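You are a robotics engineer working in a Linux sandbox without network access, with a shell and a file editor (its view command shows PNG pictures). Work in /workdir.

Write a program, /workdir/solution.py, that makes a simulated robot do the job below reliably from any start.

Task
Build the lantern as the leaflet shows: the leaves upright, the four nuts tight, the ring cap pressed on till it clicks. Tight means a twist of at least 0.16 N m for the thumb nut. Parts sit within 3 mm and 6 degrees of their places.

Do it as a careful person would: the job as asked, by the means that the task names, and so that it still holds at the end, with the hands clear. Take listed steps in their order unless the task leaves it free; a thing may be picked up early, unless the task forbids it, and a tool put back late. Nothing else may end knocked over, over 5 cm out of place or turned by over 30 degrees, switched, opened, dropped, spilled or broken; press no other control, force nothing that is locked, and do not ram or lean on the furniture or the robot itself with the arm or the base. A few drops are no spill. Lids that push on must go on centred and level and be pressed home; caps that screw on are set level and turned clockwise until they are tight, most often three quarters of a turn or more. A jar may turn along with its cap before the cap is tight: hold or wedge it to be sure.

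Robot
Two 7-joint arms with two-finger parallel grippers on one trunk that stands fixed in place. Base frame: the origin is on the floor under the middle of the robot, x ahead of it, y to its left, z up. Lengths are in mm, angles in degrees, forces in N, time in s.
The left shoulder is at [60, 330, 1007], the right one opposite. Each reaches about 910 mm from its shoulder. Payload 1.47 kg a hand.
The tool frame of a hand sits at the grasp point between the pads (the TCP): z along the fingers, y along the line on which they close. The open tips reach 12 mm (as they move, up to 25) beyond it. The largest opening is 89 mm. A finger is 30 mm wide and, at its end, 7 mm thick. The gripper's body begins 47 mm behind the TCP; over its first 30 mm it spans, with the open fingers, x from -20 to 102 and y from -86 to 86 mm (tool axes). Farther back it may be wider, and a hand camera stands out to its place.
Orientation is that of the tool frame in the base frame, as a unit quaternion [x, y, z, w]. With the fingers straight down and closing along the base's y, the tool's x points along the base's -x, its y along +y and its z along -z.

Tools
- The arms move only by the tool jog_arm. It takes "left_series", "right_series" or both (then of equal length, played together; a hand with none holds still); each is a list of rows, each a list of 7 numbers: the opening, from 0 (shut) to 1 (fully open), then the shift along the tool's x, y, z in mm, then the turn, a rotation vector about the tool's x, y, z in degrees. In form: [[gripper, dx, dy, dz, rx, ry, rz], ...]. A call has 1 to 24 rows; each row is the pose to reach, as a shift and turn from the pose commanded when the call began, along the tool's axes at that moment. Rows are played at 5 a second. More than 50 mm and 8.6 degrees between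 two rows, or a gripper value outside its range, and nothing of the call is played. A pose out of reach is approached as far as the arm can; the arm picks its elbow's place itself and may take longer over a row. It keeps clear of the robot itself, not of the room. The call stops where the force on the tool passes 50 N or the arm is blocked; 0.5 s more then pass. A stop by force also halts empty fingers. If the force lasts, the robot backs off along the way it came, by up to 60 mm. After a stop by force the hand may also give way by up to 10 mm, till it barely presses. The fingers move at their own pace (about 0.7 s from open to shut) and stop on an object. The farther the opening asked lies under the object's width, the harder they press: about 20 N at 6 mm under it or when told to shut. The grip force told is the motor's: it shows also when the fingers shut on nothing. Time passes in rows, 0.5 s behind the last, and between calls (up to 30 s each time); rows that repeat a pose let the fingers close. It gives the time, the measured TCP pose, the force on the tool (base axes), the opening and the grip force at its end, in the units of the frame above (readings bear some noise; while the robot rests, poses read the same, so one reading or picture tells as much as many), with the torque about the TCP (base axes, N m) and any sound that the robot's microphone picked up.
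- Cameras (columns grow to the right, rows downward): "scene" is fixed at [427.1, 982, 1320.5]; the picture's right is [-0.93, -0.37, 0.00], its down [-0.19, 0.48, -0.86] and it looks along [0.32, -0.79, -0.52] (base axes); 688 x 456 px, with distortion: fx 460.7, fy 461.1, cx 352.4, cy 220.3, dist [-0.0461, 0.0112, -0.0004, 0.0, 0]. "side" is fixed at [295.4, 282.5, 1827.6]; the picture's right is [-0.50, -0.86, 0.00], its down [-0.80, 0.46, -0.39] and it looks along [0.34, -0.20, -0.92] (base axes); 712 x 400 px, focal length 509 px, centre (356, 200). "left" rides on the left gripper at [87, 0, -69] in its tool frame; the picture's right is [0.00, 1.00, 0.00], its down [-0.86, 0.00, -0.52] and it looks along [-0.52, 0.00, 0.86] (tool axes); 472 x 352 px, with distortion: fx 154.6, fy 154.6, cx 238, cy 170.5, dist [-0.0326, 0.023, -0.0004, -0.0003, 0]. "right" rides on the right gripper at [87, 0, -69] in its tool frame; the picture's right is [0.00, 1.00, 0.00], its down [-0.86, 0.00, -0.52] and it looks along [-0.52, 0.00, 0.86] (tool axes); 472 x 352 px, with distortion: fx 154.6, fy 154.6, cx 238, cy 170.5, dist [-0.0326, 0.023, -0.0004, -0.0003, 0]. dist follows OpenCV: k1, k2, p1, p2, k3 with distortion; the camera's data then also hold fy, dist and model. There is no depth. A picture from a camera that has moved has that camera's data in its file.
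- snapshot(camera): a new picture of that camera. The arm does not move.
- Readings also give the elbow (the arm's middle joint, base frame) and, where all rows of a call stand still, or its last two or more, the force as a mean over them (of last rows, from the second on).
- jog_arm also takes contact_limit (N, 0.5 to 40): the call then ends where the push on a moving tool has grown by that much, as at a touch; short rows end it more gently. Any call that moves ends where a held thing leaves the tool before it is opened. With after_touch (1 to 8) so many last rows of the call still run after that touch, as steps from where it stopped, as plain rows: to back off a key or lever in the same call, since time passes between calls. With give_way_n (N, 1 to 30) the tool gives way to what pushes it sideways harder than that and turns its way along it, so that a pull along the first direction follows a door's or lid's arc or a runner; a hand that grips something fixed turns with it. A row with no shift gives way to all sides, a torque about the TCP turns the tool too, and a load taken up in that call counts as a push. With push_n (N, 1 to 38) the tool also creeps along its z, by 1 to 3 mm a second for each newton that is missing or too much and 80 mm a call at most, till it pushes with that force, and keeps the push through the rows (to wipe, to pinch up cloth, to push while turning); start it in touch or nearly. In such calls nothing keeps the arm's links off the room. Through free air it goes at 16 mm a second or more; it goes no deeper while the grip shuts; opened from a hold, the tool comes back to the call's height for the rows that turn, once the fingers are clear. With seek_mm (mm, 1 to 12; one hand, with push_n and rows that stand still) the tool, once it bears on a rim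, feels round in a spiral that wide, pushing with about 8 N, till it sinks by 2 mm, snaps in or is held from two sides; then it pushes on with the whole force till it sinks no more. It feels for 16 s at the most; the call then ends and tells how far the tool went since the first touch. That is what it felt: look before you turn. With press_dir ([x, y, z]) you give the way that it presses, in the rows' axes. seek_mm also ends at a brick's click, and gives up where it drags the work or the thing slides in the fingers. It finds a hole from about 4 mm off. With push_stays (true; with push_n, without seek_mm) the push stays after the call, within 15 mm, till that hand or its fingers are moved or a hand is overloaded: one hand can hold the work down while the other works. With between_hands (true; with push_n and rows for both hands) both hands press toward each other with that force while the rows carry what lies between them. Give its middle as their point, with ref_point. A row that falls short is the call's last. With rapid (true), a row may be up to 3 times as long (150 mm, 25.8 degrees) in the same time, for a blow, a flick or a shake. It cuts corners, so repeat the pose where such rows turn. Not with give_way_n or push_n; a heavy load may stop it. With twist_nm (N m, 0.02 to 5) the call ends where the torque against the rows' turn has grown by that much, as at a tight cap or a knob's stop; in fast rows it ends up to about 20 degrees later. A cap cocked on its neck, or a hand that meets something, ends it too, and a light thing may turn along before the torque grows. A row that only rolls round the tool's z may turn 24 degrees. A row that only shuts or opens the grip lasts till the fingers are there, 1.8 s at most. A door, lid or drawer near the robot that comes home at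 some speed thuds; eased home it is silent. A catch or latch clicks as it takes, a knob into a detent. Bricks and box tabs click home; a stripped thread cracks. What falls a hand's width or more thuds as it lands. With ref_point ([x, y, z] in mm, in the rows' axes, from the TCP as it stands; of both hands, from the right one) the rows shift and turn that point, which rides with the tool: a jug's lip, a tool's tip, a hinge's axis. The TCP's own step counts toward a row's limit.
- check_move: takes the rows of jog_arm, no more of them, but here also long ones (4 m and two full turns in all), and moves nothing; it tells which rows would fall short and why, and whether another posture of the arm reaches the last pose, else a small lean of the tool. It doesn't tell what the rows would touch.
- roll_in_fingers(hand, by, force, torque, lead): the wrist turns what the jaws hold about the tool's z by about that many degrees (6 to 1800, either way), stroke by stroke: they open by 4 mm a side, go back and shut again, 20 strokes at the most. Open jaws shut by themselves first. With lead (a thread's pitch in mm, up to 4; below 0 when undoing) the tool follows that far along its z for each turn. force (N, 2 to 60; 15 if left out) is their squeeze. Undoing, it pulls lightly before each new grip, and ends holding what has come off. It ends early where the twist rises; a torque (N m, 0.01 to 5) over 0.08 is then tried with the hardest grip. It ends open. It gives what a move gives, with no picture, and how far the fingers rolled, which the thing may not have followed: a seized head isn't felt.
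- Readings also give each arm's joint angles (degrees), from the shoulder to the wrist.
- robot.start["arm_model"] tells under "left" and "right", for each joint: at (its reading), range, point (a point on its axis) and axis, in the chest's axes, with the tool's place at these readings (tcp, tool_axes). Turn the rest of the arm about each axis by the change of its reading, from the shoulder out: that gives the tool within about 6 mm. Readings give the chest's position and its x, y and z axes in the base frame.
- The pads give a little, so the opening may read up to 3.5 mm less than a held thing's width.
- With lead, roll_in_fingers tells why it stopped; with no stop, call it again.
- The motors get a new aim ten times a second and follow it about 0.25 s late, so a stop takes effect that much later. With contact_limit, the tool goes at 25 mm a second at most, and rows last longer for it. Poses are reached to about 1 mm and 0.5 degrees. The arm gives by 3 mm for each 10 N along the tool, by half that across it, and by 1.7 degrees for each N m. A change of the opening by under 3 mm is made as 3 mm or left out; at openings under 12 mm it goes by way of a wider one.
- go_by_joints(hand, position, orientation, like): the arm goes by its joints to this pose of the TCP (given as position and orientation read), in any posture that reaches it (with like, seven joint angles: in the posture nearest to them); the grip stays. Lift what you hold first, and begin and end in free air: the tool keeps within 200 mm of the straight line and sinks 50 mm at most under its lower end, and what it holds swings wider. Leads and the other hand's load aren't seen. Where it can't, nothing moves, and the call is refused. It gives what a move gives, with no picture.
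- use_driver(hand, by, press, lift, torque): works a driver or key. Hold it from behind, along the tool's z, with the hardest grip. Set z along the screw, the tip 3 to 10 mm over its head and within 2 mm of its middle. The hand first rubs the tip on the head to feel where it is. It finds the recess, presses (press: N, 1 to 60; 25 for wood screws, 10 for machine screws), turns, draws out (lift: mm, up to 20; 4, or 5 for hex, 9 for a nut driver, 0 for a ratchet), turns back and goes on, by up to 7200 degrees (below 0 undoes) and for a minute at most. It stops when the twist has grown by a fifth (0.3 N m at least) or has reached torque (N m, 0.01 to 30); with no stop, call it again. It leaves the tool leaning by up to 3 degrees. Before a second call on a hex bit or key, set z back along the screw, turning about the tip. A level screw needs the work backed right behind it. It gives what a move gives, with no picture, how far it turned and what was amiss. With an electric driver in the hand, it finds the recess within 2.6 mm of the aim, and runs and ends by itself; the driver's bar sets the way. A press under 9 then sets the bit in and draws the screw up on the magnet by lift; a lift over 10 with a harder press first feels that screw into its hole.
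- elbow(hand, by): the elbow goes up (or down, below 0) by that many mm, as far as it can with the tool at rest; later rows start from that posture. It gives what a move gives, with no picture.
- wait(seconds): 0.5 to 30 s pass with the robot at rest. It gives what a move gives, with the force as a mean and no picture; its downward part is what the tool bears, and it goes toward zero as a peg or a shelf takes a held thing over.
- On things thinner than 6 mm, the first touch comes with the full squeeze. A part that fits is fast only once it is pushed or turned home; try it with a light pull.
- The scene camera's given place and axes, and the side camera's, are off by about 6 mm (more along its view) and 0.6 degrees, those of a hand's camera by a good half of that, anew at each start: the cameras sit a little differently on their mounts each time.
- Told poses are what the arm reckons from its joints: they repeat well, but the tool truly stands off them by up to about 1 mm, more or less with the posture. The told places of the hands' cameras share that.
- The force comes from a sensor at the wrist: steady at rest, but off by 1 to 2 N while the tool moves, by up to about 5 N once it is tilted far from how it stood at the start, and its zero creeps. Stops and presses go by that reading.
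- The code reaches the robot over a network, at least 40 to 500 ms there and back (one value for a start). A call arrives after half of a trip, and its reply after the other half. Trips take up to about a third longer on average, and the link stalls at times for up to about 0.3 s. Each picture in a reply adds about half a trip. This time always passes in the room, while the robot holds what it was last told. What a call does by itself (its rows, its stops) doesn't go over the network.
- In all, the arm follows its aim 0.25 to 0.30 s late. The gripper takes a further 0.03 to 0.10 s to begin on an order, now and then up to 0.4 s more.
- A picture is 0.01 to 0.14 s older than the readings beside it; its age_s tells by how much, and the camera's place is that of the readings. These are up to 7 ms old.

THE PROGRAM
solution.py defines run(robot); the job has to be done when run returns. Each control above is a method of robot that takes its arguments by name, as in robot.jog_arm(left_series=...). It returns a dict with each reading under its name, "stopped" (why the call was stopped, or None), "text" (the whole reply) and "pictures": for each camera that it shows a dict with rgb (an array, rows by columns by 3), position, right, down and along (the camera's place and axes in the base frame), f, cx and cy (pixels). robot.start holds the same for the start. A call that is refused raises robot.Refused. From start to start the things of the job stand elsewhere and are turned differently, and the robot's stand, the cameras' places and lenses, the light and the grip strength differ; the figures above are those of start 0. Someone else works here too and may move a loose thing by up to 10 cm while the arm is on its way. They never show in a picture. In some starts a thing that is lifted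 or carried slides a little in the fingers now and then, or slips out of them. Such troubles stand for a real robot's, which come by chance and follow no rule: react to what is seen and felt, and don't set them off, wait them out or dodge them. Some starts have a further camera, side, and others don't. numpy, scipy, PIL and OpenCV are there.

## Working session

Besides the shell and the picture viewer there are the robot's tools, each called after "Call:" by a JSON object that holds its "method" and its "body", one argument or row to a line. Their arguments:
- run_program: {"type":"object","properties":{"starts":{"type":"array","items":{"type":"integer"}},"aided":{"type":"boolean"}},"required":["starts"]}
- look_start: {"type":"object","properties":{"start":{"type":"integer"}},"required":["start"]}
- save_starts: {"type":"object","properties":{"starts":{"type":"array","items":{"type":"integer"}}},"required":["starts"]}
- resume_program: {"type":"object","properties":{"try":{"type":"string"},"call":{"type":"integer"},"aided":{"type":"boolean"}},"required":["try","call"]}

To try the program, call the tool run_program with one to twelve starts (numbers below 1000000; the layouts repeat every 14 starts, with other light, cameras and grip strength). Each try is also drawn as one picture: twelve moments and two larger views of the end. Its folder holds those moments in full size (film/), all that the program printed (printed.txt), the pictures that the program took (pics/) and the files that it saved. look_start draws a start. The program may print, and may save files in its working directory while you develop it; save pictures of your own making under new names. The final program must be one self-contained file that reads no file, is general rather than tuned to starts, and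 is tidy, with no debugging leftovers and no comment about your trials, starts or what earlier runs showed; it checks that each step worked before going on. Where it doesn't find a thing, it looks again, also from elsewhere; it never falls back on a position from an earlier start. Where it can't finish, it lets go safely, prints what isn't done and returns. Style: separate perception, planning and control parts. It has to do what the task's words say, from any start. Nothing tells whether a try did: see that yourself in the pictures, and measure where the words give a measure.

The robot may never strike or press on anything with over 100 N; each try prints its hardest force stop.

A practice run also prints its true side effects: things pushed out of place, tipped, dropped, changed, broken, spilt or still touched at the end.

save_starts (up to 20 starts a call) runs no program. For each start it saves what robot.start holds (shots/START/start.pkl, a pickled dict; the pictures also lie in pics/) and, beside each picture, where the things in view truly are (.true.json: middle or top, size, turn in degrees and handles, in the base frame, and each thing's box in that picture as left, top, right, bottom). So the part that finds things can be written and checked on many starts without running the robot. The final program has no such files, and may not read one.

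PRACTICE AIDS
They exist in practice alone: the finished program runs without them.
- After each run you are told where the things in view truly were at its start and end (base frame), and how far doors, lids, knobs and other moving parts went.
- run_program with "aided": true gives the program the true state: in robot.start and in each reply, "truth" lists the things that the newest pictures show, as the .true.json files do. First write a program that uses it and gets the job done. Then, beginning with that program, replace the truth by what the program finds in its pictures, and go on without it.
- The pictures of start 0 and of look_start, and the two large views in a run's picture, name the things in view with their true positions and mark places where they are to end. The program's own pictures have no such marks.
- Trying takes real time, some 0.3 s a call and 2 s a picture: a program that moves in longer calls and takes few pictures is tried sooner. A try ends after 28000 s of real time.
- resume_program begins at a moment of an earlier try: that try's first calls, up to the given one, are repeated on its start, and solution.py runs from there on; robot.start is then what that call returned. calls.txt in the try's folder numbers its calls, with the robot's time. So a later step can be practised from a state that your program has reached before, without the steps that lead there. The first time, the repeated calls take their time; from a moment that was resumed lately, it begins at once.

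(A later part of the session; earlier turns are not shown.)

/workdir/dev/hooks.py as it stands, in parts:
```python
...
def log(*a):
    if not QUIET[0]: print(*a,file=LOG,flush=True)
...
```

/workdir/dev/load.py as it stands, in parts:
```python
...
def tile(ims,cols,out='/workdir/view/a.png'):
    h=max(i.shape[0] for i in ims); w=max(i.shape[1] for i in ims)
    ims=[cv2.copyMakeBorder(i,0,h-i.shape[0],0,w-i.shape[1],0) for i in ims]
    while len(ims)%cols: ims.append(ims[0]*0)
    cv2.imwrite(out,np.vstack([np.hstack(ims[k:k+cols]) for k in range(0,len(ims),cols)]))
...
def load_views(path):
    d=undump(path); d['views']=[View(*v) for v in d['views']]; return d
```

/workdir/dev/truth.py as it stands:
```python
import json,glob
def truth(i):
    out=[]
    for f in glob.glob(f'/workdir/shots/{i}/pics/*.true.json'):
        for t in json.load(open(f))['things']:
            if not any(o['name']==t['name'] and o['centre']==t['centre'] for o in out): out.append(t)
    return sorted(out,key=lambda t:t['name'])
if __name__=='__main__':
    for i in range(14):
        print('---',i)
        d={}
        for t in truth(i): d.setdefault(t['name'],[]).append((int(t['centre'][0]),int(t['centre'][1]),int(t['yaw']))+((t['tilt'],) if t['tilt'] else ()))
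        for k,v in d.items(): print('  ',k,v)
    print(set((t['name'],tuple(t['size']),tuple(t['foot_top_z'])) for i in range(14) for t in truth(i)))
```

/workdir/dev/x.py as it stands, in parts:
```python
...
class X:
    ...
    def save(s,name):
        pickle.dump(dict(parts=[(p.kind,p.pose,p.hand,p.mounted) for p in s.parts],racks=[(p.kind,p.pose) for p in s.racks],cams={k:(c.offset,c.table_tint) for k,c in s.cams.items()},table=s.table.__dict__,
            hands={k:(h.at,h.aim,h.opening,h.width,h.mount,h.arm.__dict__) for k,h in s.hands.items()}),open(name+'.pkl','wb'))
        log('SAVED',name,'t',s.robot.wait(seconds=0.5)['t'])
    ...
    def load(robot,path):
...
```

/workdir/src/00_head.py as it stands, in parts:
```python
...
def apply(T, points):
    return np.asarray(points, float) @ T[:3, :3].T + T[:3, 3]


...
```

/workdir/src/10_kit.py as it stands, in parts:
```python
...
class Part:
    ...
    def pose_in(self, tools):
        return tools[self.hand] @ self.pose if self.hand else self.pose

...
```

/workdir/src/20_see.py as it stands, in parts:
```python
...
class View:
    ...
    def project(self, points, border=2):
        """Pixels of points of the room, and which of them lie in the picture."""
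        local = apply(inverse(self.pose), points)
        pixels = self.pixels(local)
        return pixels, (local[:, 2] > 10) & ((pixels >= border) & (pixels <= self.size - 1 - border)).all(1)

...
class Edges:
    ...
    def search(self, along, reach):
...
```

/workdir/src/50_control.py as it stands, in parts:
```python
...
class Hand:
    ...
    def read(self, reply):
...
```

```bash
cd /workdir; cat > dev/falls.py <<'EOF'
import glob,re,numpy as np
def nums(s): return np.array([float(x) for x in re.findall(r'-?\d+\.?\d*',s)])
for f in sorted(glob.glob('runs/*/log.txt')):
    L=open(f).read().split('\n'); kind=None
    for i,l in enumerate(L):
        if l.startswith('PICK'): kind=l.split()[1]; org=nums(re.search(r'\[(.*?)\]',l).group(1))
        if l.startswith('LOST'):
            at=nums(re.search(r'\[(.*?)\]',l).group(1)); found=None
            for m in L[i+1:i+200]:
                if m.startswith('PICK '+kind) and found is None: found=nums(re.search(r'\[(.*?)\]',m).group(1)); lean='?'; break
                if m.startswith('EXAMINE '+kind): found=nums(re.search(r'\[(.*?)\]',m).group(1)); lean=m.split()[-1]
                if m.startswith('STOCK') and found is not None: break
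            print(f.split('/')[1].ljust(13),kind.ljust(6),'h %3d'%(at[2]-740),'moved-before %3d'%np.linalg.norm(at[:2]-org),'x %d'%at[0],'rolled',None if found is None else (found[:2]-at[:2]).round(),'z',found is not None and len(found)>2 and found[2].round(),'lean',lean)
EOF
python3 dev/falls.py
```

```text
013_start1    dish   h 142 moved-before   0 x 616 rolled [-2.  2.] z False lean ?
015_start15   cap    h 148 moved-before   0 x 551 rolled [ 5. -5.] z False lean ?
015_start4    post   h 313 moved-before 163 x 620 rolled [   6. -225.] z False lean ?
016_start14   roof   h 176 moved-before   2 x 636 rolled [ 2. -3.] z False lean ?
016_start14   nut    h 231 moved-before  14 x 846 rolled [14.  2.] z False lean ?
016_start14   nut    h  56 moved-before  10 x 850 rolled [ 6. -6.] z False lean ?
016_start25   post   h 199 moved-before   0 x 530 rolled [74. 11.] z False lean ?
016_start29   pane   h 247 moved-before   1 x 743 rolled [ -6. 145.] z False lean ?
017_start42   post   h 276 moved-before   5 x 569 rolled [27. 66.] z False lean ?
018_start14   post   h 318 moved-before  56 x 660 rolled [-64. -28.] z False lean ?
018_start29   nut    h 223 moved-before   2 x 588 rolled [ 1. -1.] z False lean ?
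018_start30   nut    h 212 moved-before 322 x 734 rolled [-203.  345.] z False lean ?
018_start30   dish   h 187 moved-before   0 x 631 rolled [-3. -3.] z False lean ?
018_start30   nut    h  57 moved-before   8 x 830 rolled [ 3. 24.] z False lean ?
018_start36   nut    h  81 moved-before 440 x 716 rolled [ -30. -503.] z False lean ?
018_start60   post   h 316 moved-before  65 x 620 rolled [ 80. -55.] z False lean ?
018_start61   nut    h 228 moved-before 279 x 524 rolled [  9. 383.] z False lean ?
018_start61   candle h 169 moved-before   0 x 531 rolled [-7.  9.] z False lean ?
018_start61   nut    h  53 moved-before   0 x 703 rolled [-1. -0.] z False lean ?
019_start71   candle h 201 moved-before   1 x 510 rolled None z False lean ?
021_start14   candle h 195 moved-before   1 x 541 rolled [ 5. 15.] z 775.0 lean 0
021_start25   nut    h 174 moved-before   0 x 679 rolled [-3. -0.] z 750.0 lean 0
021_start25   nut    h 215 moved-before   0 x 705 rolled [ 0. -1.] z 750.0 lean 0
027_start102  post   h 314 moved-before 175 x 615 rolled [  73. -139.] z 770.0 lean 90
027_start102  nut    h 228 moved-before  82 x 690 rolled [ 30. -25.] z 750.0 lean 0
027_start102  nut    h 136 moved-before   2 x 525 rolled [ 0. -8.] z 750.0 lean 0
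027_start105  dish   h 154 moved-before   3 x 732 rolled [ 4. -1.] z 750.0 lean 0
027_start105  nut    h  53 moved-before   0 x 601 rolled [-11. -14.] z 751.0 lean 90
028_start101  post   h 314 moved-before 173 x 613 rolled [  -2. -109.] z 757.0 lean 90
028_start101  cap    h 256 moved-before 104 x 563 rolled [   8. -189.] z 960.0 lean 0
028_start108  nut    h 229 moved-before 185 x 550 rolled [  6. -34.] z 750.0 lean 0
028_start108  post   h 318 moved-before 167 x 718 rolled [ 19. -35.] z 802.0 lean 0
028_start112  nut    h  53 moved-before   0 x 606 rolled [-20.  -2.] z 751.0 lean 90
028_start112  nut    h 172 moved-before   9 x 851 rolled [10. -1.] z 750.0 lean 0
```

```bash
cd /workdir; grep -B8 -A6 "move failed" runs/028_start110/log.txt | cut -c1-420; echo ----; grep -A22 "^TOW" runs/028_start109/log.txt | cut -c1-200 | grep -v "  off"; echo ---; python3 dev/sum.py 028 | grep start111 | cut -c400-900;  python3 dev/sum.py 028 | grep start112 | cut -c400-900; python3 dev/sum.py 028 | grep start108 | cut -c400-900; python3 dev/sum.py 028 | grep start110 | cut -c400-900
```

```text
  stopped l t 375.6 [548.8 433.  773.7] d [ 0.18 -0.29  0.1 ] F [-0.7  0.6  0.6] M [-0.06 -0.06 -0.06] w 53.2 stopped in row 16 (left hand): the force on the tool changed by as much as was asked; the commanded pose now lies on the row's line, as far along as the tool got
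  lower h -0.0 push [-1.6 -0.3  4.9] offset [0. 0. 0.]
  set down -0.0 l t 377.0 [548.9 433.  773.6] d [ 0.28 -0.29  1.9 ] F [-2.   0.   4.3] M [ 0.    0.   -0.03] w 53.2
PICK dish [555.19 434.76] left cost 13 head 15 -> -30 tilt 0 to [570.24  65.7  757.  ]
  v006 pre_dish
  confirm dish [554.16 434.98 740.     0.     0.    30.  ] moved [-1.03  0.22 -0.  ] sup 0.78
  shut l t 397.2 [554.  434.9 769.7] d [0.1 0.  0.2] F [-0.3 -0.1  0.6] M [ 0.01 -0.05  0.  ] w 53.2
  stopped l t 399.2 [554.3 434.9 794.8] d [0.4 0.  0.3] F [-0.5  0.2  0.1] M [-0.02 -0.08 -0.01] w 27.2 stopped in row 5 (left hand): the held thing left the tool; the commanded pose is now the measured one
move failed l t 399.2 [554.3 434.9 794.8] d [0.4 0.  0.3] F [-0.5  0.2  0.1] M [-0.02 -0.08 -0.01] w 27.2 stopped in row 5 (left hand): the held thing left the tool; the commanded pose is now the measured one
TROUBLE Trouble("the left hand didn't get where it was sent (stopped in row 5 (left hand): the held thing left the tool; the commanded pose is now the measured one)")
== c03 fit_one ('dish',) t 400.4
  confirm roof [ 629.85 -170.15  740.      0.     -0.      0.01] moved [-0.12  0.11  0.  ] sup 0.83
  confirm post [ 714.03 -346.2   746.     -0.17   -0.11   66.96] moved [0.17 0.08 0.  ] sup 0.88
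  confirm post [ 619.39 -374.04  746.      0.24   -0.52   64.43] moved [0.39 0.51 0.  ] sup 0.75
  confirm post [ 686.51 -405.57  746.      0.03   -0.23   65.85] moved [ 0.25  0.71 -0.  ] sup 0.89
----
TOW [799.05 146.9  740.    -0.    -0.    -0.21] to [array([584.53,  34.26, 740.  ,  -0.  ,  -0.  , -20.31]), array([582.37,  38.6 , 740.  ,  -0.  ,  -0.  , -16.93])] left tilt 18
  v005 pre_base
  confirm base [799.29 147.36 740.    -0.    -0.    -0.14] moved [0.25 0.47 0.  ] sup 0.99
  shut l t 252.5 [738.4  90.4 898.4] d [-0.35 -0.5   0.29] F [-0.6 -0.7 -0.2] M [-0.05  0.02  0.  ] w 5.9
  lifted l t 254.2 [739.1  91.7 900.8] d [ 0.35  0.8  -3.31] F [ 1.1  1.6 -7.6] M [-0.1   0.09  0.01] w 5.9
  towed l t 262.5 [508.2  -0.6 904.1] d [ 0.6  -1.99 -0.01] F [ 0.7  0.4 -8.3] M [-0.32  0.33 -0.06] w 5.9
  confirm roof [896.25 -91.58 740.     0.     0.    79.86] moved [ 0.05  0.17 -0.  ] sup 0.85
  confirm post [ 603.08 -149.84  746.     -0.16   -0.01    8.06] moved [ 0.14 -0.52 -0.  ] sup 0.82
  confirm post [ 529.61 -160.39  746.     -0.12    0.05    7.91] moved [ 0.44 -0.42 -0.  ] sup 0.88
  confirm post [ 611.74 -214.9   746.     -0.05    0.13    8.18] moved [-0.28  0.1  -0.  ] sup 0.74
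  confirm post [ 538.78 -225.03  746.     -0.02   -0.      7.37] moved [ 0.49  0.26 -0.  ] sup 0.86
  confirm pane [752.92 471.01 746.     0.1   -1.05 169.31] moved [-0.04 -0.08 -0.  ] sup 0.82
  confirm pane [726.14 329.7  746.     0.03  -1.17 169.14] moved [ 0.43 -0.29 -0.01] sup 0.75
  confirm pane [734.71 377.36 745.99   0.14  -1.47 168.88] moved [-0.68 -0.18 -0.01] sup 0.70
  confirm pane [743.91 423.69 746.     0.01  -0.96 169.3 ] moved [-0.07 -0.4  -0.01] sup 0.75
  confirm dish [539.34 285.99 740.    -0.     0.    15.  ] moved [-0.8   0.91  0.  ] sup 0.71
  confirm cap [629.67 602.57 740.    -0.    -0.    85.64] moved [ 0.09 -0.03  0.  ] sup 0.63
  confirm nut [678.98 242.59 740.     0.     0.     0.  ] moved [0.11 0.09 0.  ] sup 0.92
  confirm nut [592.23 220.33 740.    -0.    -0.     0.  ] moved [ 0.11  0.12 -0.  ] sup 0.84
---
 3 2 3 3s 3 3s 3s 3 3s 3s 3 3 8 6s 3s 3 3s 3 4s 3s 2 T22 |capL 1 snap0.5
 f5.9 120 120 0 |panL6 120 120 0 |panL v043:g1(-1,-5,0°|85,65) 4 |rooR12 0 |nutL60 -1v EXnut0 |nutL 0 T22 |nutL 0 T22 |nutR 4 4 5 2s 0s 0 T22 |nutL30 !off !LOST l t 2469.2 [851.8 220.9 912.1] d [ 0.6 -0.6 -0. ] F [-0.3 0.3 -2. !!(c17 v056 Trouble('the nut has left the fingers')) EXnut0 |nutL30 0v |nutL 0s 0 T22 |capL 5 5 3s 1s 1 snap-0.2
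e fingers')) EXpos0 |posR18 f2.4 14 2 0 |posR30 0 |panL 0 |panL 0 |panL ?pane0.43 turn0.59 0 |panL turn0.63 0 |rooR12 0 !off |nutR 0 T22 |nutL 0 !off T22 |nutL12 0v |nutL 4 0s 0 T22 |nutR12 0v |nutL 0s 1 1s 0 T22 |capL 0 snap-0.3 !off
) f2.0 0 |panL !off turn0.51 120 120 120 120 120 1 |rooR 0 |nutR 0s 0 T22 |nutL 0 T22 |nutR36 !off 0v |nutR 0s 0 T22 |nutR48 0v |nutL 2s 0s 0 T22 |capL12 4 -1 snap-1.1
```

```bash
cd /workdir; cat src/35_scene.py
```

```text
# ======================================================================================
# Perception: the state of the job
# ======================================================================================

SEARCH_ORDER = ("roof", "post", "pane", "dish", "cap", "nut", "candle")
OUT_OF_REACH = 900.0
NEARLY_STILL = (2, 2, 0, 0, 0, 1)
NEAR_ITS_SEAT = (1, 1, 4, 0.5, 0.5, 3)
OTHER_ARM = (0.8, 0.8, 0.8, 0.15, 0.15, 0.15)
SIDE_ON = 0.6


def in_hand_freedom(kind, swung=False):
    """How far a held part may be off."""
    spin = 3 if kind in ("roof", "cap") else 0.1
    return (3, 0.3, 1, 0.1, 4, spin) if swung else (1.2, 0.3, 0.15, 0.1, 0.1, spin)


def side_share(tool, eye):
    """How squarely what a hand holds is seen from the side: 1 along the fingers' closing line, 0 across it."""
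    return abs(unit((eye[:3, 3] - tool[:3, 3]) * (1, 1, 0)) @ tool[:3, 1])


class Scene:
    """What is known to stand on the table: the lantern as far as it is built, the loose parts and the racks."""

    def __init__(self):
        self.lantern, self.table, self.loose, self.racks = None, None, [], []
        self.open_seats = {kind: list(seats) for kind, seats in SEATS.items()}
        self.calibrated = False

    def parts(self):
        return [part for part in (self.lantern, *self.loose) if part]

    def things(self):
        return self.parts() + self.racks

    def supply(self, kind):
        return [part for part in self.loose if part.kind == kind]

    def small(self):
        return [part for part in self.loose if part.kind in SMALL]

    def lacking(self, kind):
        return len(self.open_seats[kind]) - len(self.supply(kind))

    def next_kind(self):
        return next((kind for kind, seats in self.open_seats.items() if seats), None)

    def top(self):
        """The height of the highest thing that may stand on the table."""
        return TABLE + (self.lantern.shape.height if self.lantern else ROD_TOP)

    def seat_under(self, part, tolerance=2.5):
        """The open seat on which a loose part rests, or None."""
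        for seat in self.open_seats[part.kind] if self.lantern else ():
            goal = raised(self.lantern.pose @ seat, RESTS_AT.get(part.kind, 0) / 2)
            if distance(part.pose, goal) < tolerance + RESTS_AT.get(part.kind, 0) / 2:
                return seat
        return None

    def add_to_lantern(self, part, seat):
        self.loose.remove(part)
        self.open_seats[part.kind] = [other for other in self.open_seats[part.kind] if distance(other, seat) > 1]
        self.lantern.shape = self.lantern.shape.joined(part.shape, seat)

    def update(self, views):
        """Bring all of this up to date with views of the whole table. Gives what deserves a closer look."""
        if not self.calibrated:
            self.calibrate(views)
        scenery = self.things()
        self.loose = [part for part in self.loose
                      if self.seat_under(part, 30) is None and confirm(views, part, scenery)]
        self.find_lantern(views)
        leads = [part for kind in filter(self.lacking, SEARCH_ORDER) for part in self.search(views, kind)]
        parts = self.parts()
        if parts:
            fit(views, {part: freedom_of(part) for part in parts}, self.racks, (2, 1.5),
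                {view: ARM_SLACK for view in views}, calibrate=not self.calibrated)
        if self.calibrated:
            return leads
        if self.lantern:
            self.table, self.calibrated = TableTop(views, self.things()), True
        return []

    def calibrate(self, views):
        """A first fit of the cameras' seats, on the two big plates."""
        for camera in {view.camera for view in views}:
            camera.offset = np.eye(4)
            learn_table_tint(camera, [view for view in views if view.camera is camera])
        plates = []
        for kind in ("roof", "base"):
            plates += [part for _, part in candidates(views, kind, 1, plates)[:1]]
        if plates:
            fit(views, {part: ON_TABLE for part in plates}, (), (8, 5, 3, 2), calibrate=True)
        self.lantern = next((part for part in plates if part.kind == "base"), None)
        self.loose, self.racks = [part for part in plates if part.kind == "roof"], []

    def find_lantern(self, views):
        """Tells whether the views show the lantern, where it was or elsewhere."""
        others = self.loose + self.racks
        if self.lantern and confirm(views, self.lantern, others):
            return True
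        plate, height = ("base", 0) if self.open_seats["roof"] else ("roof", ROOF_FOOT)
        trials, shape = [], self.lantern and self.lantern.shape
        for _, where in Overhead(views, others).candidates(PROBES[plate], standing_poses(plate, height), 2, 25):
            for yaw in range(0, 360, 90):
                trial = Part("base", raised(where, -height) @ upright(0, 0, 0, yaw), shape)
                if confirm(views, trial, others):
                    turned = abs(wrap(yaw_of(trial.pose) - yaw_of((self.lantern or trial).pose)))
                    trials.append((support(views, trial, others) - turned / 3000, trial))
        if trials:
            found = max(trials, key=lambda pair: pair[0])[1]
            self.lantern = self.lantern or found
            self.lantern.pose = found.pose
        return bool(trials)

    def search(self, views, kind):
        """Look for the lacking parts of a kind: posts and panes in their rack, the others on the table.
        Once the work is under way, they may be anywhere. Gives those that are found; if they are too few,
        also the likeliest of the doubtful ones."""
        sightings = self.seen_in_rack(views, kind) if kind in RACKED else []
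        if self.calibrated or kind not in RACKED:
            sightings += self.seen_standing(views, kind)
        if self.calibrated and kind in LEANS:
            sightings += self.seen_fallen(views, kind)
        if self.calibrated and kind == self.next_kind():
            sightings += self.seen_on_seats(views, kind)
        sightings = [each for each in sightings if self.on_table(each[2])
                     and (kind != "pane" or amber_share(views, each[2], self.things()) > 0.7)]
        found = surest(sightings, self.lacking(kind))
        self.loose += found
        if kind in RACKED:
            self.racks += [rack_under(part) for part in found if abs(part.pose[2, 3] - TABLE - RACK_FLOOR) < 1]
        return found + surest(sightings, len(found) + 2 if self.lacking(kind) else 0, proven=False)

    def on_table(self, part):
        table, foot = self.table, np.array([[*part.middle[:2], TABLE]])
        return not table or min(table.inside(foot)[0], table.leaflet_gap(foot)[0], OUT_OF_REACH - foot[0, 0]) > 0

    def seen_in_rack(self, views, kind):
        """Like the next three, this gives sightings: triples of (score, support, part)."""
        known, count = self.parts(), self.lacking(kind)
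        return [(score, settle(views, part, self.things() + [rack_under(part)], self.calibrated), part)
                for _, first in candidates(views, kind, 1, known, RACK_FLOOR)[:1]
                for score, part in candidates(views, kind, count, known, RACK_FLOOR, around(first.xy, 190))]

    def seen_standing(self, views, kind):
        return [(score, settle(views, part, self.things(), self.calibrated), part)
                for height, window in (self.floors() if self.calibrated else [(0, WHOLE_TABLE)])
                for score, part in candidates(views, kind, self.lacking(kind), self.things(), height, window)]

    def seen_fallen(self, views, kind):
        floors, known = self.floors(), self.parts()
        floors += [(RACK_FLOOR, window) for height, window in floors if height == RACK_THICK and kind == "pane"]
        places = [(score, trials) for height, window in floors
                  for score, trials in fallen_candidates(views, kind, 12, known, height, window)
                  if score > 0.2 and self.on_table(trials[0]) and not any(overlap(trials[0], part) for part in known)]
        places = sorted(places, key=lambda place: -place[0])[:8 if kind in RACKED else 4]
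        sightings = [(score, *settle_fallen(views, trials, self.things())) for score, trials in places]
        return [each for each in sightings if sunk_in(each[2], known) < 5]

    def seen_on_seats(self, views, kind):
        sightings = []
        for seat in self.open_seats[kind]:
            part = Part(kind, raised(self.lantern.pose @ seat, RESTS_AT.get(kind, 0)))
            fit(views, {part: NEAR_ITS_SEAT}, self.things(), (3, 2, 1.5))
            backing = support(views, part, self.things(), kind == "post")
            sightings.append((backing, backing, part))
        return sightings

    def floors(self):
        """Pairs of (height, window) for the table and for the other level tops that a part may stand on."""
        tops = []
        for thing in self.things():
            for top in (s for s in thing.shape.solids if isinstance(s, Box) and s.half[:2].min() > 30):
                middle = apply(thing.pose, top.centre + top.half * UP)
                if all(np.linalg.norm((middle - other) * (1, 1, 50)) > 110 for other in tops):
                    tops.append(middle)
        return [(0, WHOLE_TABLE)] + [(round(z - TABLE), around((x, y), 150)) for x, y, z in tops]

    def gauge(self, own, watching, load, shaken):
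        """Fit a held part and the lantern together, in the view from the holding hand and in those from
        the other one. A post or pane counts as held fast unless a view from its side shows that it has swung;
        if it has been `shaken`, that need show less clearly. Gives the support of both."""
        views, start, axes, scenery = [own] + watching, load.pose, load.own_axes(), self.things()
        slack = {view: OTHER_ARM for view in watching}
        before = self.lantern.pose  # dev
        fit(views, {self.lantern: NEARLY_STILL}, scenery, (5, 3, 1.5), slack)
        trials, from_side = [], any(side_share(own.tools[load.hand], view.pose) > SIDE_ON for view in watching)
        for swing in (None, 0, -6, 6) if load.kind in RACKED and from_side else (None,):
            load.pose = start @ axes @ pose(rotation=turn((0, swing or 0, 0))) @ inverse(axes)
            freedom = in_hand_freedom(load.kind, swing is not None)
            fit(views, {load: freedom}, scenery, (4, 2, 1.5))
            handicap = 0 if swing is None else 0.03 if shaken else 0.15
            trials.append((support(views, load, scenery) - handicap, freedom, load.pose))
        _, freedom, load.pose = max(trials, key=lambda trial: trial[0])
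        fit(views, {load: freedom, self.lantern: NEARLY_STILL}, scenery, (2, 1.5), slack)
        backing = [support(views, part, scenery) for part in (load, self.lantern)]
        log('  gauge', np.argmax([t[0] for t in trials]), 'part', p6(inverse(axes) @ inverse(start) @ load.pose @ axes), 'base', p6(inverse(before) @ self.lantern.pose), 'sup', np.array(backing), np.array([t[0] for t in trials]))  # dev
        return backing

    def seen_on_seat(self, views, part, seat):
        """Whether the views show a part in its place on the lantern."""
        part.pose = self.lantern.pose @ seat
        scenery = self.things()
        fit(views, {self.lantern: NEARLY_STILL}, scenery, (2, 1.5), {view: OTHER_ARM for view in views[1:]})
        part.pose = self.lantern.pose @ seat
        fit(views, {part: (0.5, 0.5, 0.5, 0.3, 0.3, 1)}, scenery, (3, 2, 1.5))
        log('  on_seat', p6(inverse(self.lantern.pose @ seat) @ part.pose), 'sup %.2f' % support(views, part, scenery, part.kind == 'post'))  # dev
        return support(views, part, scenery, part.kind == "post") > 0.25
```

```bash
cd /workdir; grep -n "LOST" -A32 runs/028_start101/log.txt | sed -n 1,45p | grep -v "confirm\|  off" | cut -c1-200; ls runs/028_start101/pics | head -3; ls runs/028_start101/pics | wc -l; cat dev/t_part.py | head -40
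```

```text
176:LOST r t 669.3 [ 613.7 -224.9 1054.4] d [-0.87 -0.61  0.45] F [0.2 0.8 0. ] M [-0.12  0.05 -0.02] w 0.0 heard: thud stopped in row 15 (right hand): the held thing left the tool; the commanded pose
177-TROUBLE Trouble('the post has left the fingers')
178-== c06 fit_one ('post',) t 670.6
193-  sighting post [ 611.94 -334.12  756.59   89.92] score 0.70 sup 0.61
194-  sighting post [ 611.87 -334.03  756.81   89.09] score 0.55 sup 0.57
195-  sighting post [ 612.11 -333.57  758.53   89.77] score 0.56 sup 0.51
196-  sighting post [ 631.54 -370.55  820.4     0.05] score 0.65 sup 0.17
197-  sighting post [ 635.3  -370.22  808.4     0.11] score 0.62 sup 0.19
198-  sighting post [ 563.27 -284.45  754.59   84.68] score 0.52 sup 0.27
199-  sighting post [ 634.93 -312.69  812.4     0.02] score 0.61 sup 0.11
200-  sighting post [ 617.74 -270.88  812.4     0.  ] score 0.59 sup 0.07
201-  sighting post [555.47  84.33 824.4    0.08] score 0.55 sup 0.10
202-  sighting post [897.73 438.25 802.4    0.  ] score 0.56 sup 0.08
203-  sighting post [523.36  85.25 802.4    0.02] score 0.54 sup 0.10
204-  sighting post [ 608.41 -202.04  812.4     0.05] score 0.55 sup 0.08
205-  sighting post [618.9   64.25 824.4    0.05] score 0.55 sup 0.06
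206-  sighting post [533.55  76.48 820.4    0.05] score 0.51 sup 0.08
207-  sighting post [ 643.91 -197.7   808.4     0.05] score 0.50 sup 0.08
208-  sighting post [ 616.22 -186.96  802.4     0.04] score 0.53 sup 0.05
--
586:LOST l t 2861.0 [563.3 235.9 996.5] d [ 1.25 -0.06 -0.39] F [-0.9 -0.5 -0.4] M [ 0.1  -0.14  0.  ] w 0.0 heard: thud stopped in row 14 (left hand): the held thing left the tool; the commanded pose
587-TROUBLE Trouble('the cap has left the fingers')
588-== c20 fit_one ('cap',) t 2862.2
590-  sighting cap [635.01 159.08 921.17  45.  ] score 0.27 sup 0.06
591-  sighting cap [571.81  46.79 961.26   0.01] score 0.03 sup 0.03
592-EXAMINE cap [635.01 159.08 921.17] lean 45
595-  sighting cap [571.63  47.05 959.94   0.02] score 0.03 sup 0.03
596-EXAMINE cap [571.63  47.05 959.94] lean 0
000_left.json
000_left.png
000_right.json
688
exec(open('/workdir/dev/load.py').read())
kind=sys.argv[1]; ims=[]
for f in sys.argv[2:]:
    run,n=f.split(':'); d=load_views(glob.glob(f'/workdir/runs/{run}/v{int(n):03d}_*.pkl')[0]); sc=d['scene']; p=d.get('part') or ([q for q in sc.supply(kind) if q.fallen] or sc.supply(kind) or [p])[0]
    if 'part' in d: fit(d['views'],{p:freedom_of(p)},sc.things(),(6,3,1.5,1.5))
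    for v in nearest_views(d['views'],p.middle,4):
        im=overlay(v,[p],sc.things(),4); print(f,'%.2f'%support([v],p,sc.things()),end='; ')
        c=(v.project(p.middle[None])[0][0]*4).astype(int); im=cv2.copyMakeBorder(im,200,200,200,200,0)
        ims.append(im[c[1]+25:c[1]+375,c[0]+25:c[0]+375])
tile(ims,5)
```

```bash
cd /workdir; ls runs/028_start101/*.pkl | grep -i "post" | xargs -n1 basename | paste -sd' '; cat > dev/t_tex.py <<'EOF'
exec(open('/workdir/dev/load.py').read())
ims=[]
for f in sys.argv[1:]:
    run,n=f.split(':'); d=load_views(glob.glob(f'/workdir/runs/{run}/v{int(n):03d}_*.pkl')[0]); p=d['part']; v=d['views'][0]
    rgb=v.reply['pictures'][v.camera.name]['rgb'] if hasattr(v,'reply') else v.rgb
    T=p.pose_in(v.tools); c=v.project(apply(T,[p.shape.middle]))[0][0].astype(int)
    im=cv2.copyMakeBorder(np.asarray(rgb),100,100,100,100,0)[c[1]+20:c[1]+180,c[0]+20:c[0]+180]
    im=np.clip(255*(im/255.)**0.6*1.15,0,255).astype(np.uint8)
    ims.append(cv2.resize(im,None,fx=3,fy=3,interpolation=cv2.INTER_CUBIC))
from PIL import Image
Image.fromarray(np.hstack(ims)).save('/workdir/view/a.png')
EOF
cat dev/load.py | head -30
```

```text
v017_pre_post.pkl v018_gauge_post.pkl v019_done_post.pkl v020_pre_post.pkl v022_pre_post.pkl v024_pre_post.pkl v025_gauge_post.pkl v026_done_post.pkl v027_pre_post.pkl v028_gauge_post.pkl v029_done_post.pkl v030_pre_post.pkl v031_gauge_post.pkl v032_done_post.pkl
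import sys,pickle,glob,time
sys.path.insert(0,'/workdir/dev')
for f in sorted(glob.glob('/workdir/src/[0-9]*.py')): exec(compile(open(f).read(),f,'exec'))
OFFLINE=True
exec(open('/workdir/dev/hooks.py').read())
from truth import truth
np.set_printoptions(precision=2,suppress=True,linewidth=200)
MOUNT=pose((87,0,-69),np.array([[0,1,0],[-0.8554,0,-0.518],[-0.518,0,0.8554]]).T)
NM={'lantern base':'base','lantern roof':'roof','corner post':'post','thumb nut':'nut','candle dish':'dish','lantern candle':'candle','ring cap':'cap','leaf pane':'pane'}
def true_parts(s): return [Part(NM[t['name']],upright(*t['centre'][:2],t['foot_top_z'][0],t['yaw'])) for t in truth(s%14)]
def survey_views(s,run='004'):
    cams={n:Camera(n) for n in ('left','right','scene')}; vs=[]
    for side,pic in pickle.load(open(f'/workdir/runs/{run}_start{s}/survey.pkl','rb')):
        vs.append(View(cams[side],pic,{side:told_pose(pic)@inverse(MOUNT)} if side!='scene' else {},{side:88.8}))
    for c in cams.values(): learn_table_tint(c,[v for v in vs if v.camera is c])
    return vs
def overlay(v,parts,scenery=(),k=2,reach=2.5):
    im=cv2.resize(np.clip(v.image,0,255).astype(np.uint8)[:,:,::-1],None,fx=k,fy=k,interpolation=cv2.INTER_CUBIC).copy()
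    ob=v.obstacles(dict.fromkeys([*parts,*scenery]))
    for p in parts:
        e=Edges(v,p,ob,reach)
        for u,m,w in zip(e.pixels,e.miss,e.weight):
            cv2.circle(im,tuple((((u+.5)*k-.5)*16).astype(int).tolist()),12,(0,255,0) if abs(m)<.9 and w>.2 else (0,0,255),-1,cv2.LINE_AA,4)
    return im
def tile(ims,cols,out='/workdir/view/a.png'):
    h=max(i.shape[0] for i in ims); w=max(i.shape[1] for i in ims)
    ims=[cv2.copyMakeBorder(i,0,h-i.shape[0],0,w-i.shape[1],0) for i in ims]
    while len(ims)%cols: ims.append(ims[0]*0)
    cv2.imwrite(out,np.vstack([np.hstack(ims[k:k+cols]) for k in range(0,len(ims),cols)]))
g8=lambda m: cv2.cvtColor(np.clip(m*255,0,255).astype(np.uint8),cv2.COLOR_GRAY2BGR)
```

```bash
cd /workdir; cat > dev/t_tex.py <<'EOF'
exec(open('/workdir/dev/load.py').read())
ims=[]
for f in sys.argv[1:]:
    run,n,k=f.split(':'); d=load_views(glob.glob(f'/workdir/runs/{run}/v{int(n):03d}_*.pkl')[0]); p=d['part']; v=d['views'][int(k)]
    T=p.pose_in(v.tools); c=v.project(apply(T,[p.shape.middle]))[0][0].astype(int)
    im=cv2.copyMakeBorder(np.clip(v.image,0,255).astype(np.uint8),100,100,100,100,0)[c[1]+30:c[1]+170,c[0]+30:c[0]+170]
    im=np.clip(255*(im/255.)**0.8*1.5,0,255).astype(np.uint8)[:,:,::-1]
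    ims.append(cv2.resize(im,None,fx=3,fy=3,interpolation=cv2.INTER_CUBIC))
tile(ims,3)
EOF
python3 dev/t_tex.py 028_start101:22:0 028_start101:24:0 028_start101:25:0 028_start101:25:1 028_start101:18:0 028_start101:18:1
```

```text
(no output)
```

View /workdir/view/a.png

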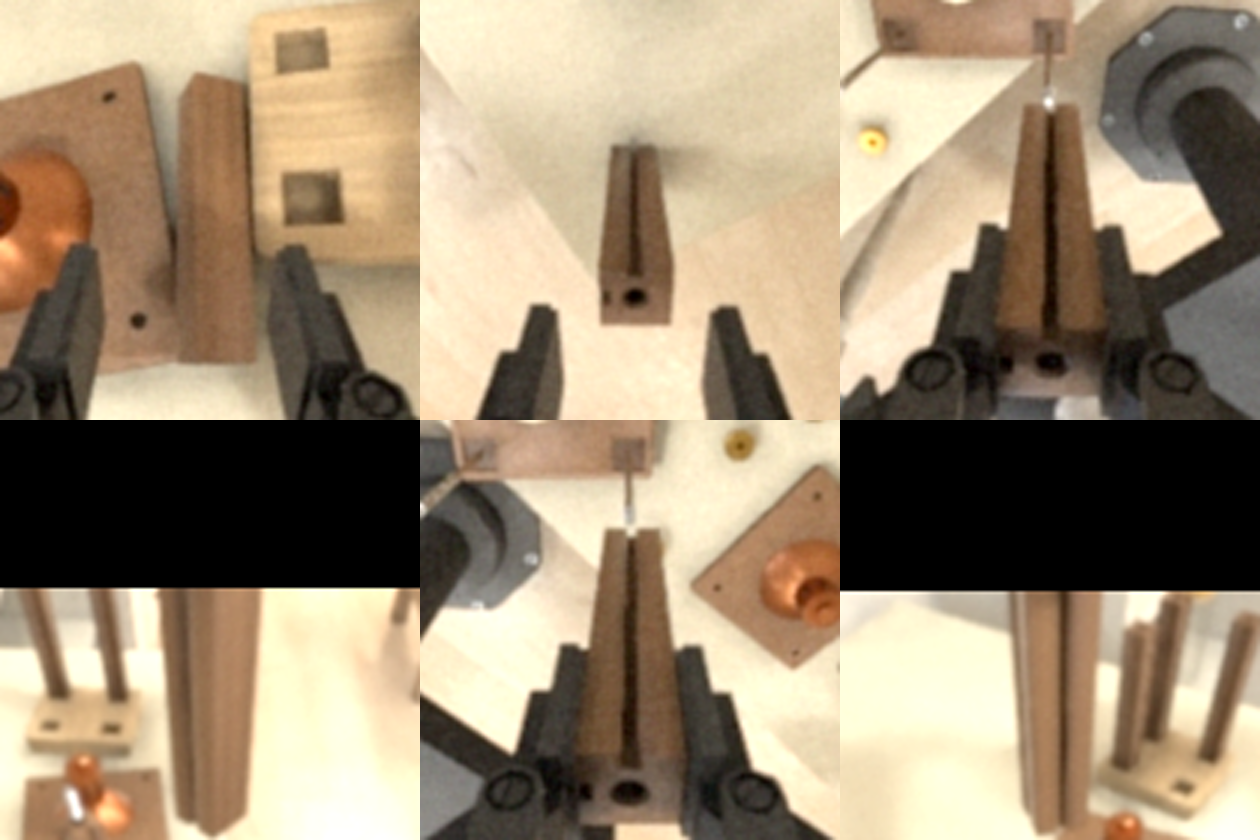

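```bash
cd /workdir; ls runs/027_start102/*.pkl | grep -i "post" | xargs -n1 basename | paste -sd' '; grep -n "^PICK post\|LOST\|v0.. gauge_post\|pre_post" runs/027_start102/log.txt | cut -c1-130; grep -n "post" src/10_kit.py
```

```text
v017_pre_post.pkl v018_gauge_post.pkl v019_done_post.pkl v020_pre_post.pkl v022_pre_post.pkl v024_pre_post.pkl v025_gauge_post.pkl v026_gauge_post.pkl v027_done_post.pkl v028_pre_post.pkl v029_gauge_post.pkl v030_done_post.pkl v031_pre_post.pkl v032_gauge_post.pkl v033_done_post.pkl
201:PICK post [ 617.39 -406.65] right cost 9 head 96 -> 47 tilt 0 to [576.55 -49.99 757.  ]
202:  v017 pre_post
209:  v018 gauge_post
226:PICK post [ 690.89 -394.99] right cost 8 head -82 -> 137 tilt 0 to [491.6   28.47 757.  ]
228:  v020 pre_post
232:LOST r t 698.1 [ 615.5 -236.1 1054.2] d [0.34 0.06 0.28] F [-0.1 -0.2  0. ] M [ 0.02 -0.02 -0.01] w 0.0 heard: thud stopped in
295:PICK post [ 706.81 -433.84] right cost 21 head -73 -> -90 tilt 51 to [ 540. -360.  740.]
296:  v022 pre_post
347:PICK post [ 626.9  -472.11] right cost 7 head -173 -> 47 tilt 0 to [491.54  28.73 757.  ]
348:  v024 pre_post
354:  v025 gauge_post
358:  v026 gauge_post
371:PICK post [ 540.37 -361.28] right cost 9 head 2 -> 48 tilt 12 to [570.1  113.75 757.  ]
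372:  v028 pre_post
377:  v029 gauge_post
391:PICK post [ 699.74 -460.02] right cost 13 head 10 -> 48 tilt 18 to [655.39  34.91 757.  ]
392:  v031 pre_post
397:  v032 gauge_post
603:LOST r t 2475.2 [ 690.5 -147.7  968.4] d [ 0.52  0.59 -0.04] F [ 0.  -0.1 -0.8] M [ 0.03 -0.01  0.01] w 0.0 heard: thud stoppe
656:LOST l t 2944.3 [525.4 241.8 876.3] d [ 0.6   0.6  -0.08] F [-0.2 -0.3 -1.3] M [ 0.05 -0.04 -0.01] w 0.0 stopped in row 4 (lef
191:    "post": Shape([Box((0, 0, 62.4), (11.7, 11.7, 62.4), "wood")], [(0, 0, z, 3.6) for z in (0, POST_HEIGHT)], 4, 360),
199:    "post rack": Shape([Box((0, 0, 9), (33, 33, 9))]),
203:RACKED = ("post", "pane")
212:    "post": [upright(0, 0, POST_FOOT, yaw) @ upright(-ROD_OFFSET, -ROD_OFFSET, 0) for yaw in range(0, 360, 90)],
```

```bash
cd /workdir; cat > dev/t_tex.py <<'EOF'
exec(open('/workdir/dev/load.py').read())
ims=[]
for f in sys.argv[1:]:
    run,n,k=f.split(':'); d=load_views(glob.glob(f'/workdir/runs/{run}/v{int(n):03d}_*.pkl')[0]); p=d['part']; v=d['views'][int(k)]
    T=p.pose_in(v.tools); c=v.project(apply(T,[(0,0,124.8)]))[0][0].astype(int)
    im=cv2.copyMakeBorder(np.clip(v.image,0,255).astype(np.uint8),100,100,100,100,0)[c[1]+50:c[1]+125,c[0]+70:c[0]+130]
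    im=np.clip(255*(im/255.)**0.8*1.6,0,255).astype(np.uint8)[:,:,::-1]
    ims.append(cv2.resize(im,None,fx=5,fy=5,interpolation=cv2.INTER_CUBIC))
tile(ims,4)
EOF
python3 dev/t_tex.py 027_start102:18:0 027_start102:25:0 027_start102:29:0 027_start102:32:0 027_start102:19:0 027_start102:27:0 027_start102:30:0 027_start102:33:0
```

```text
(no output)
```

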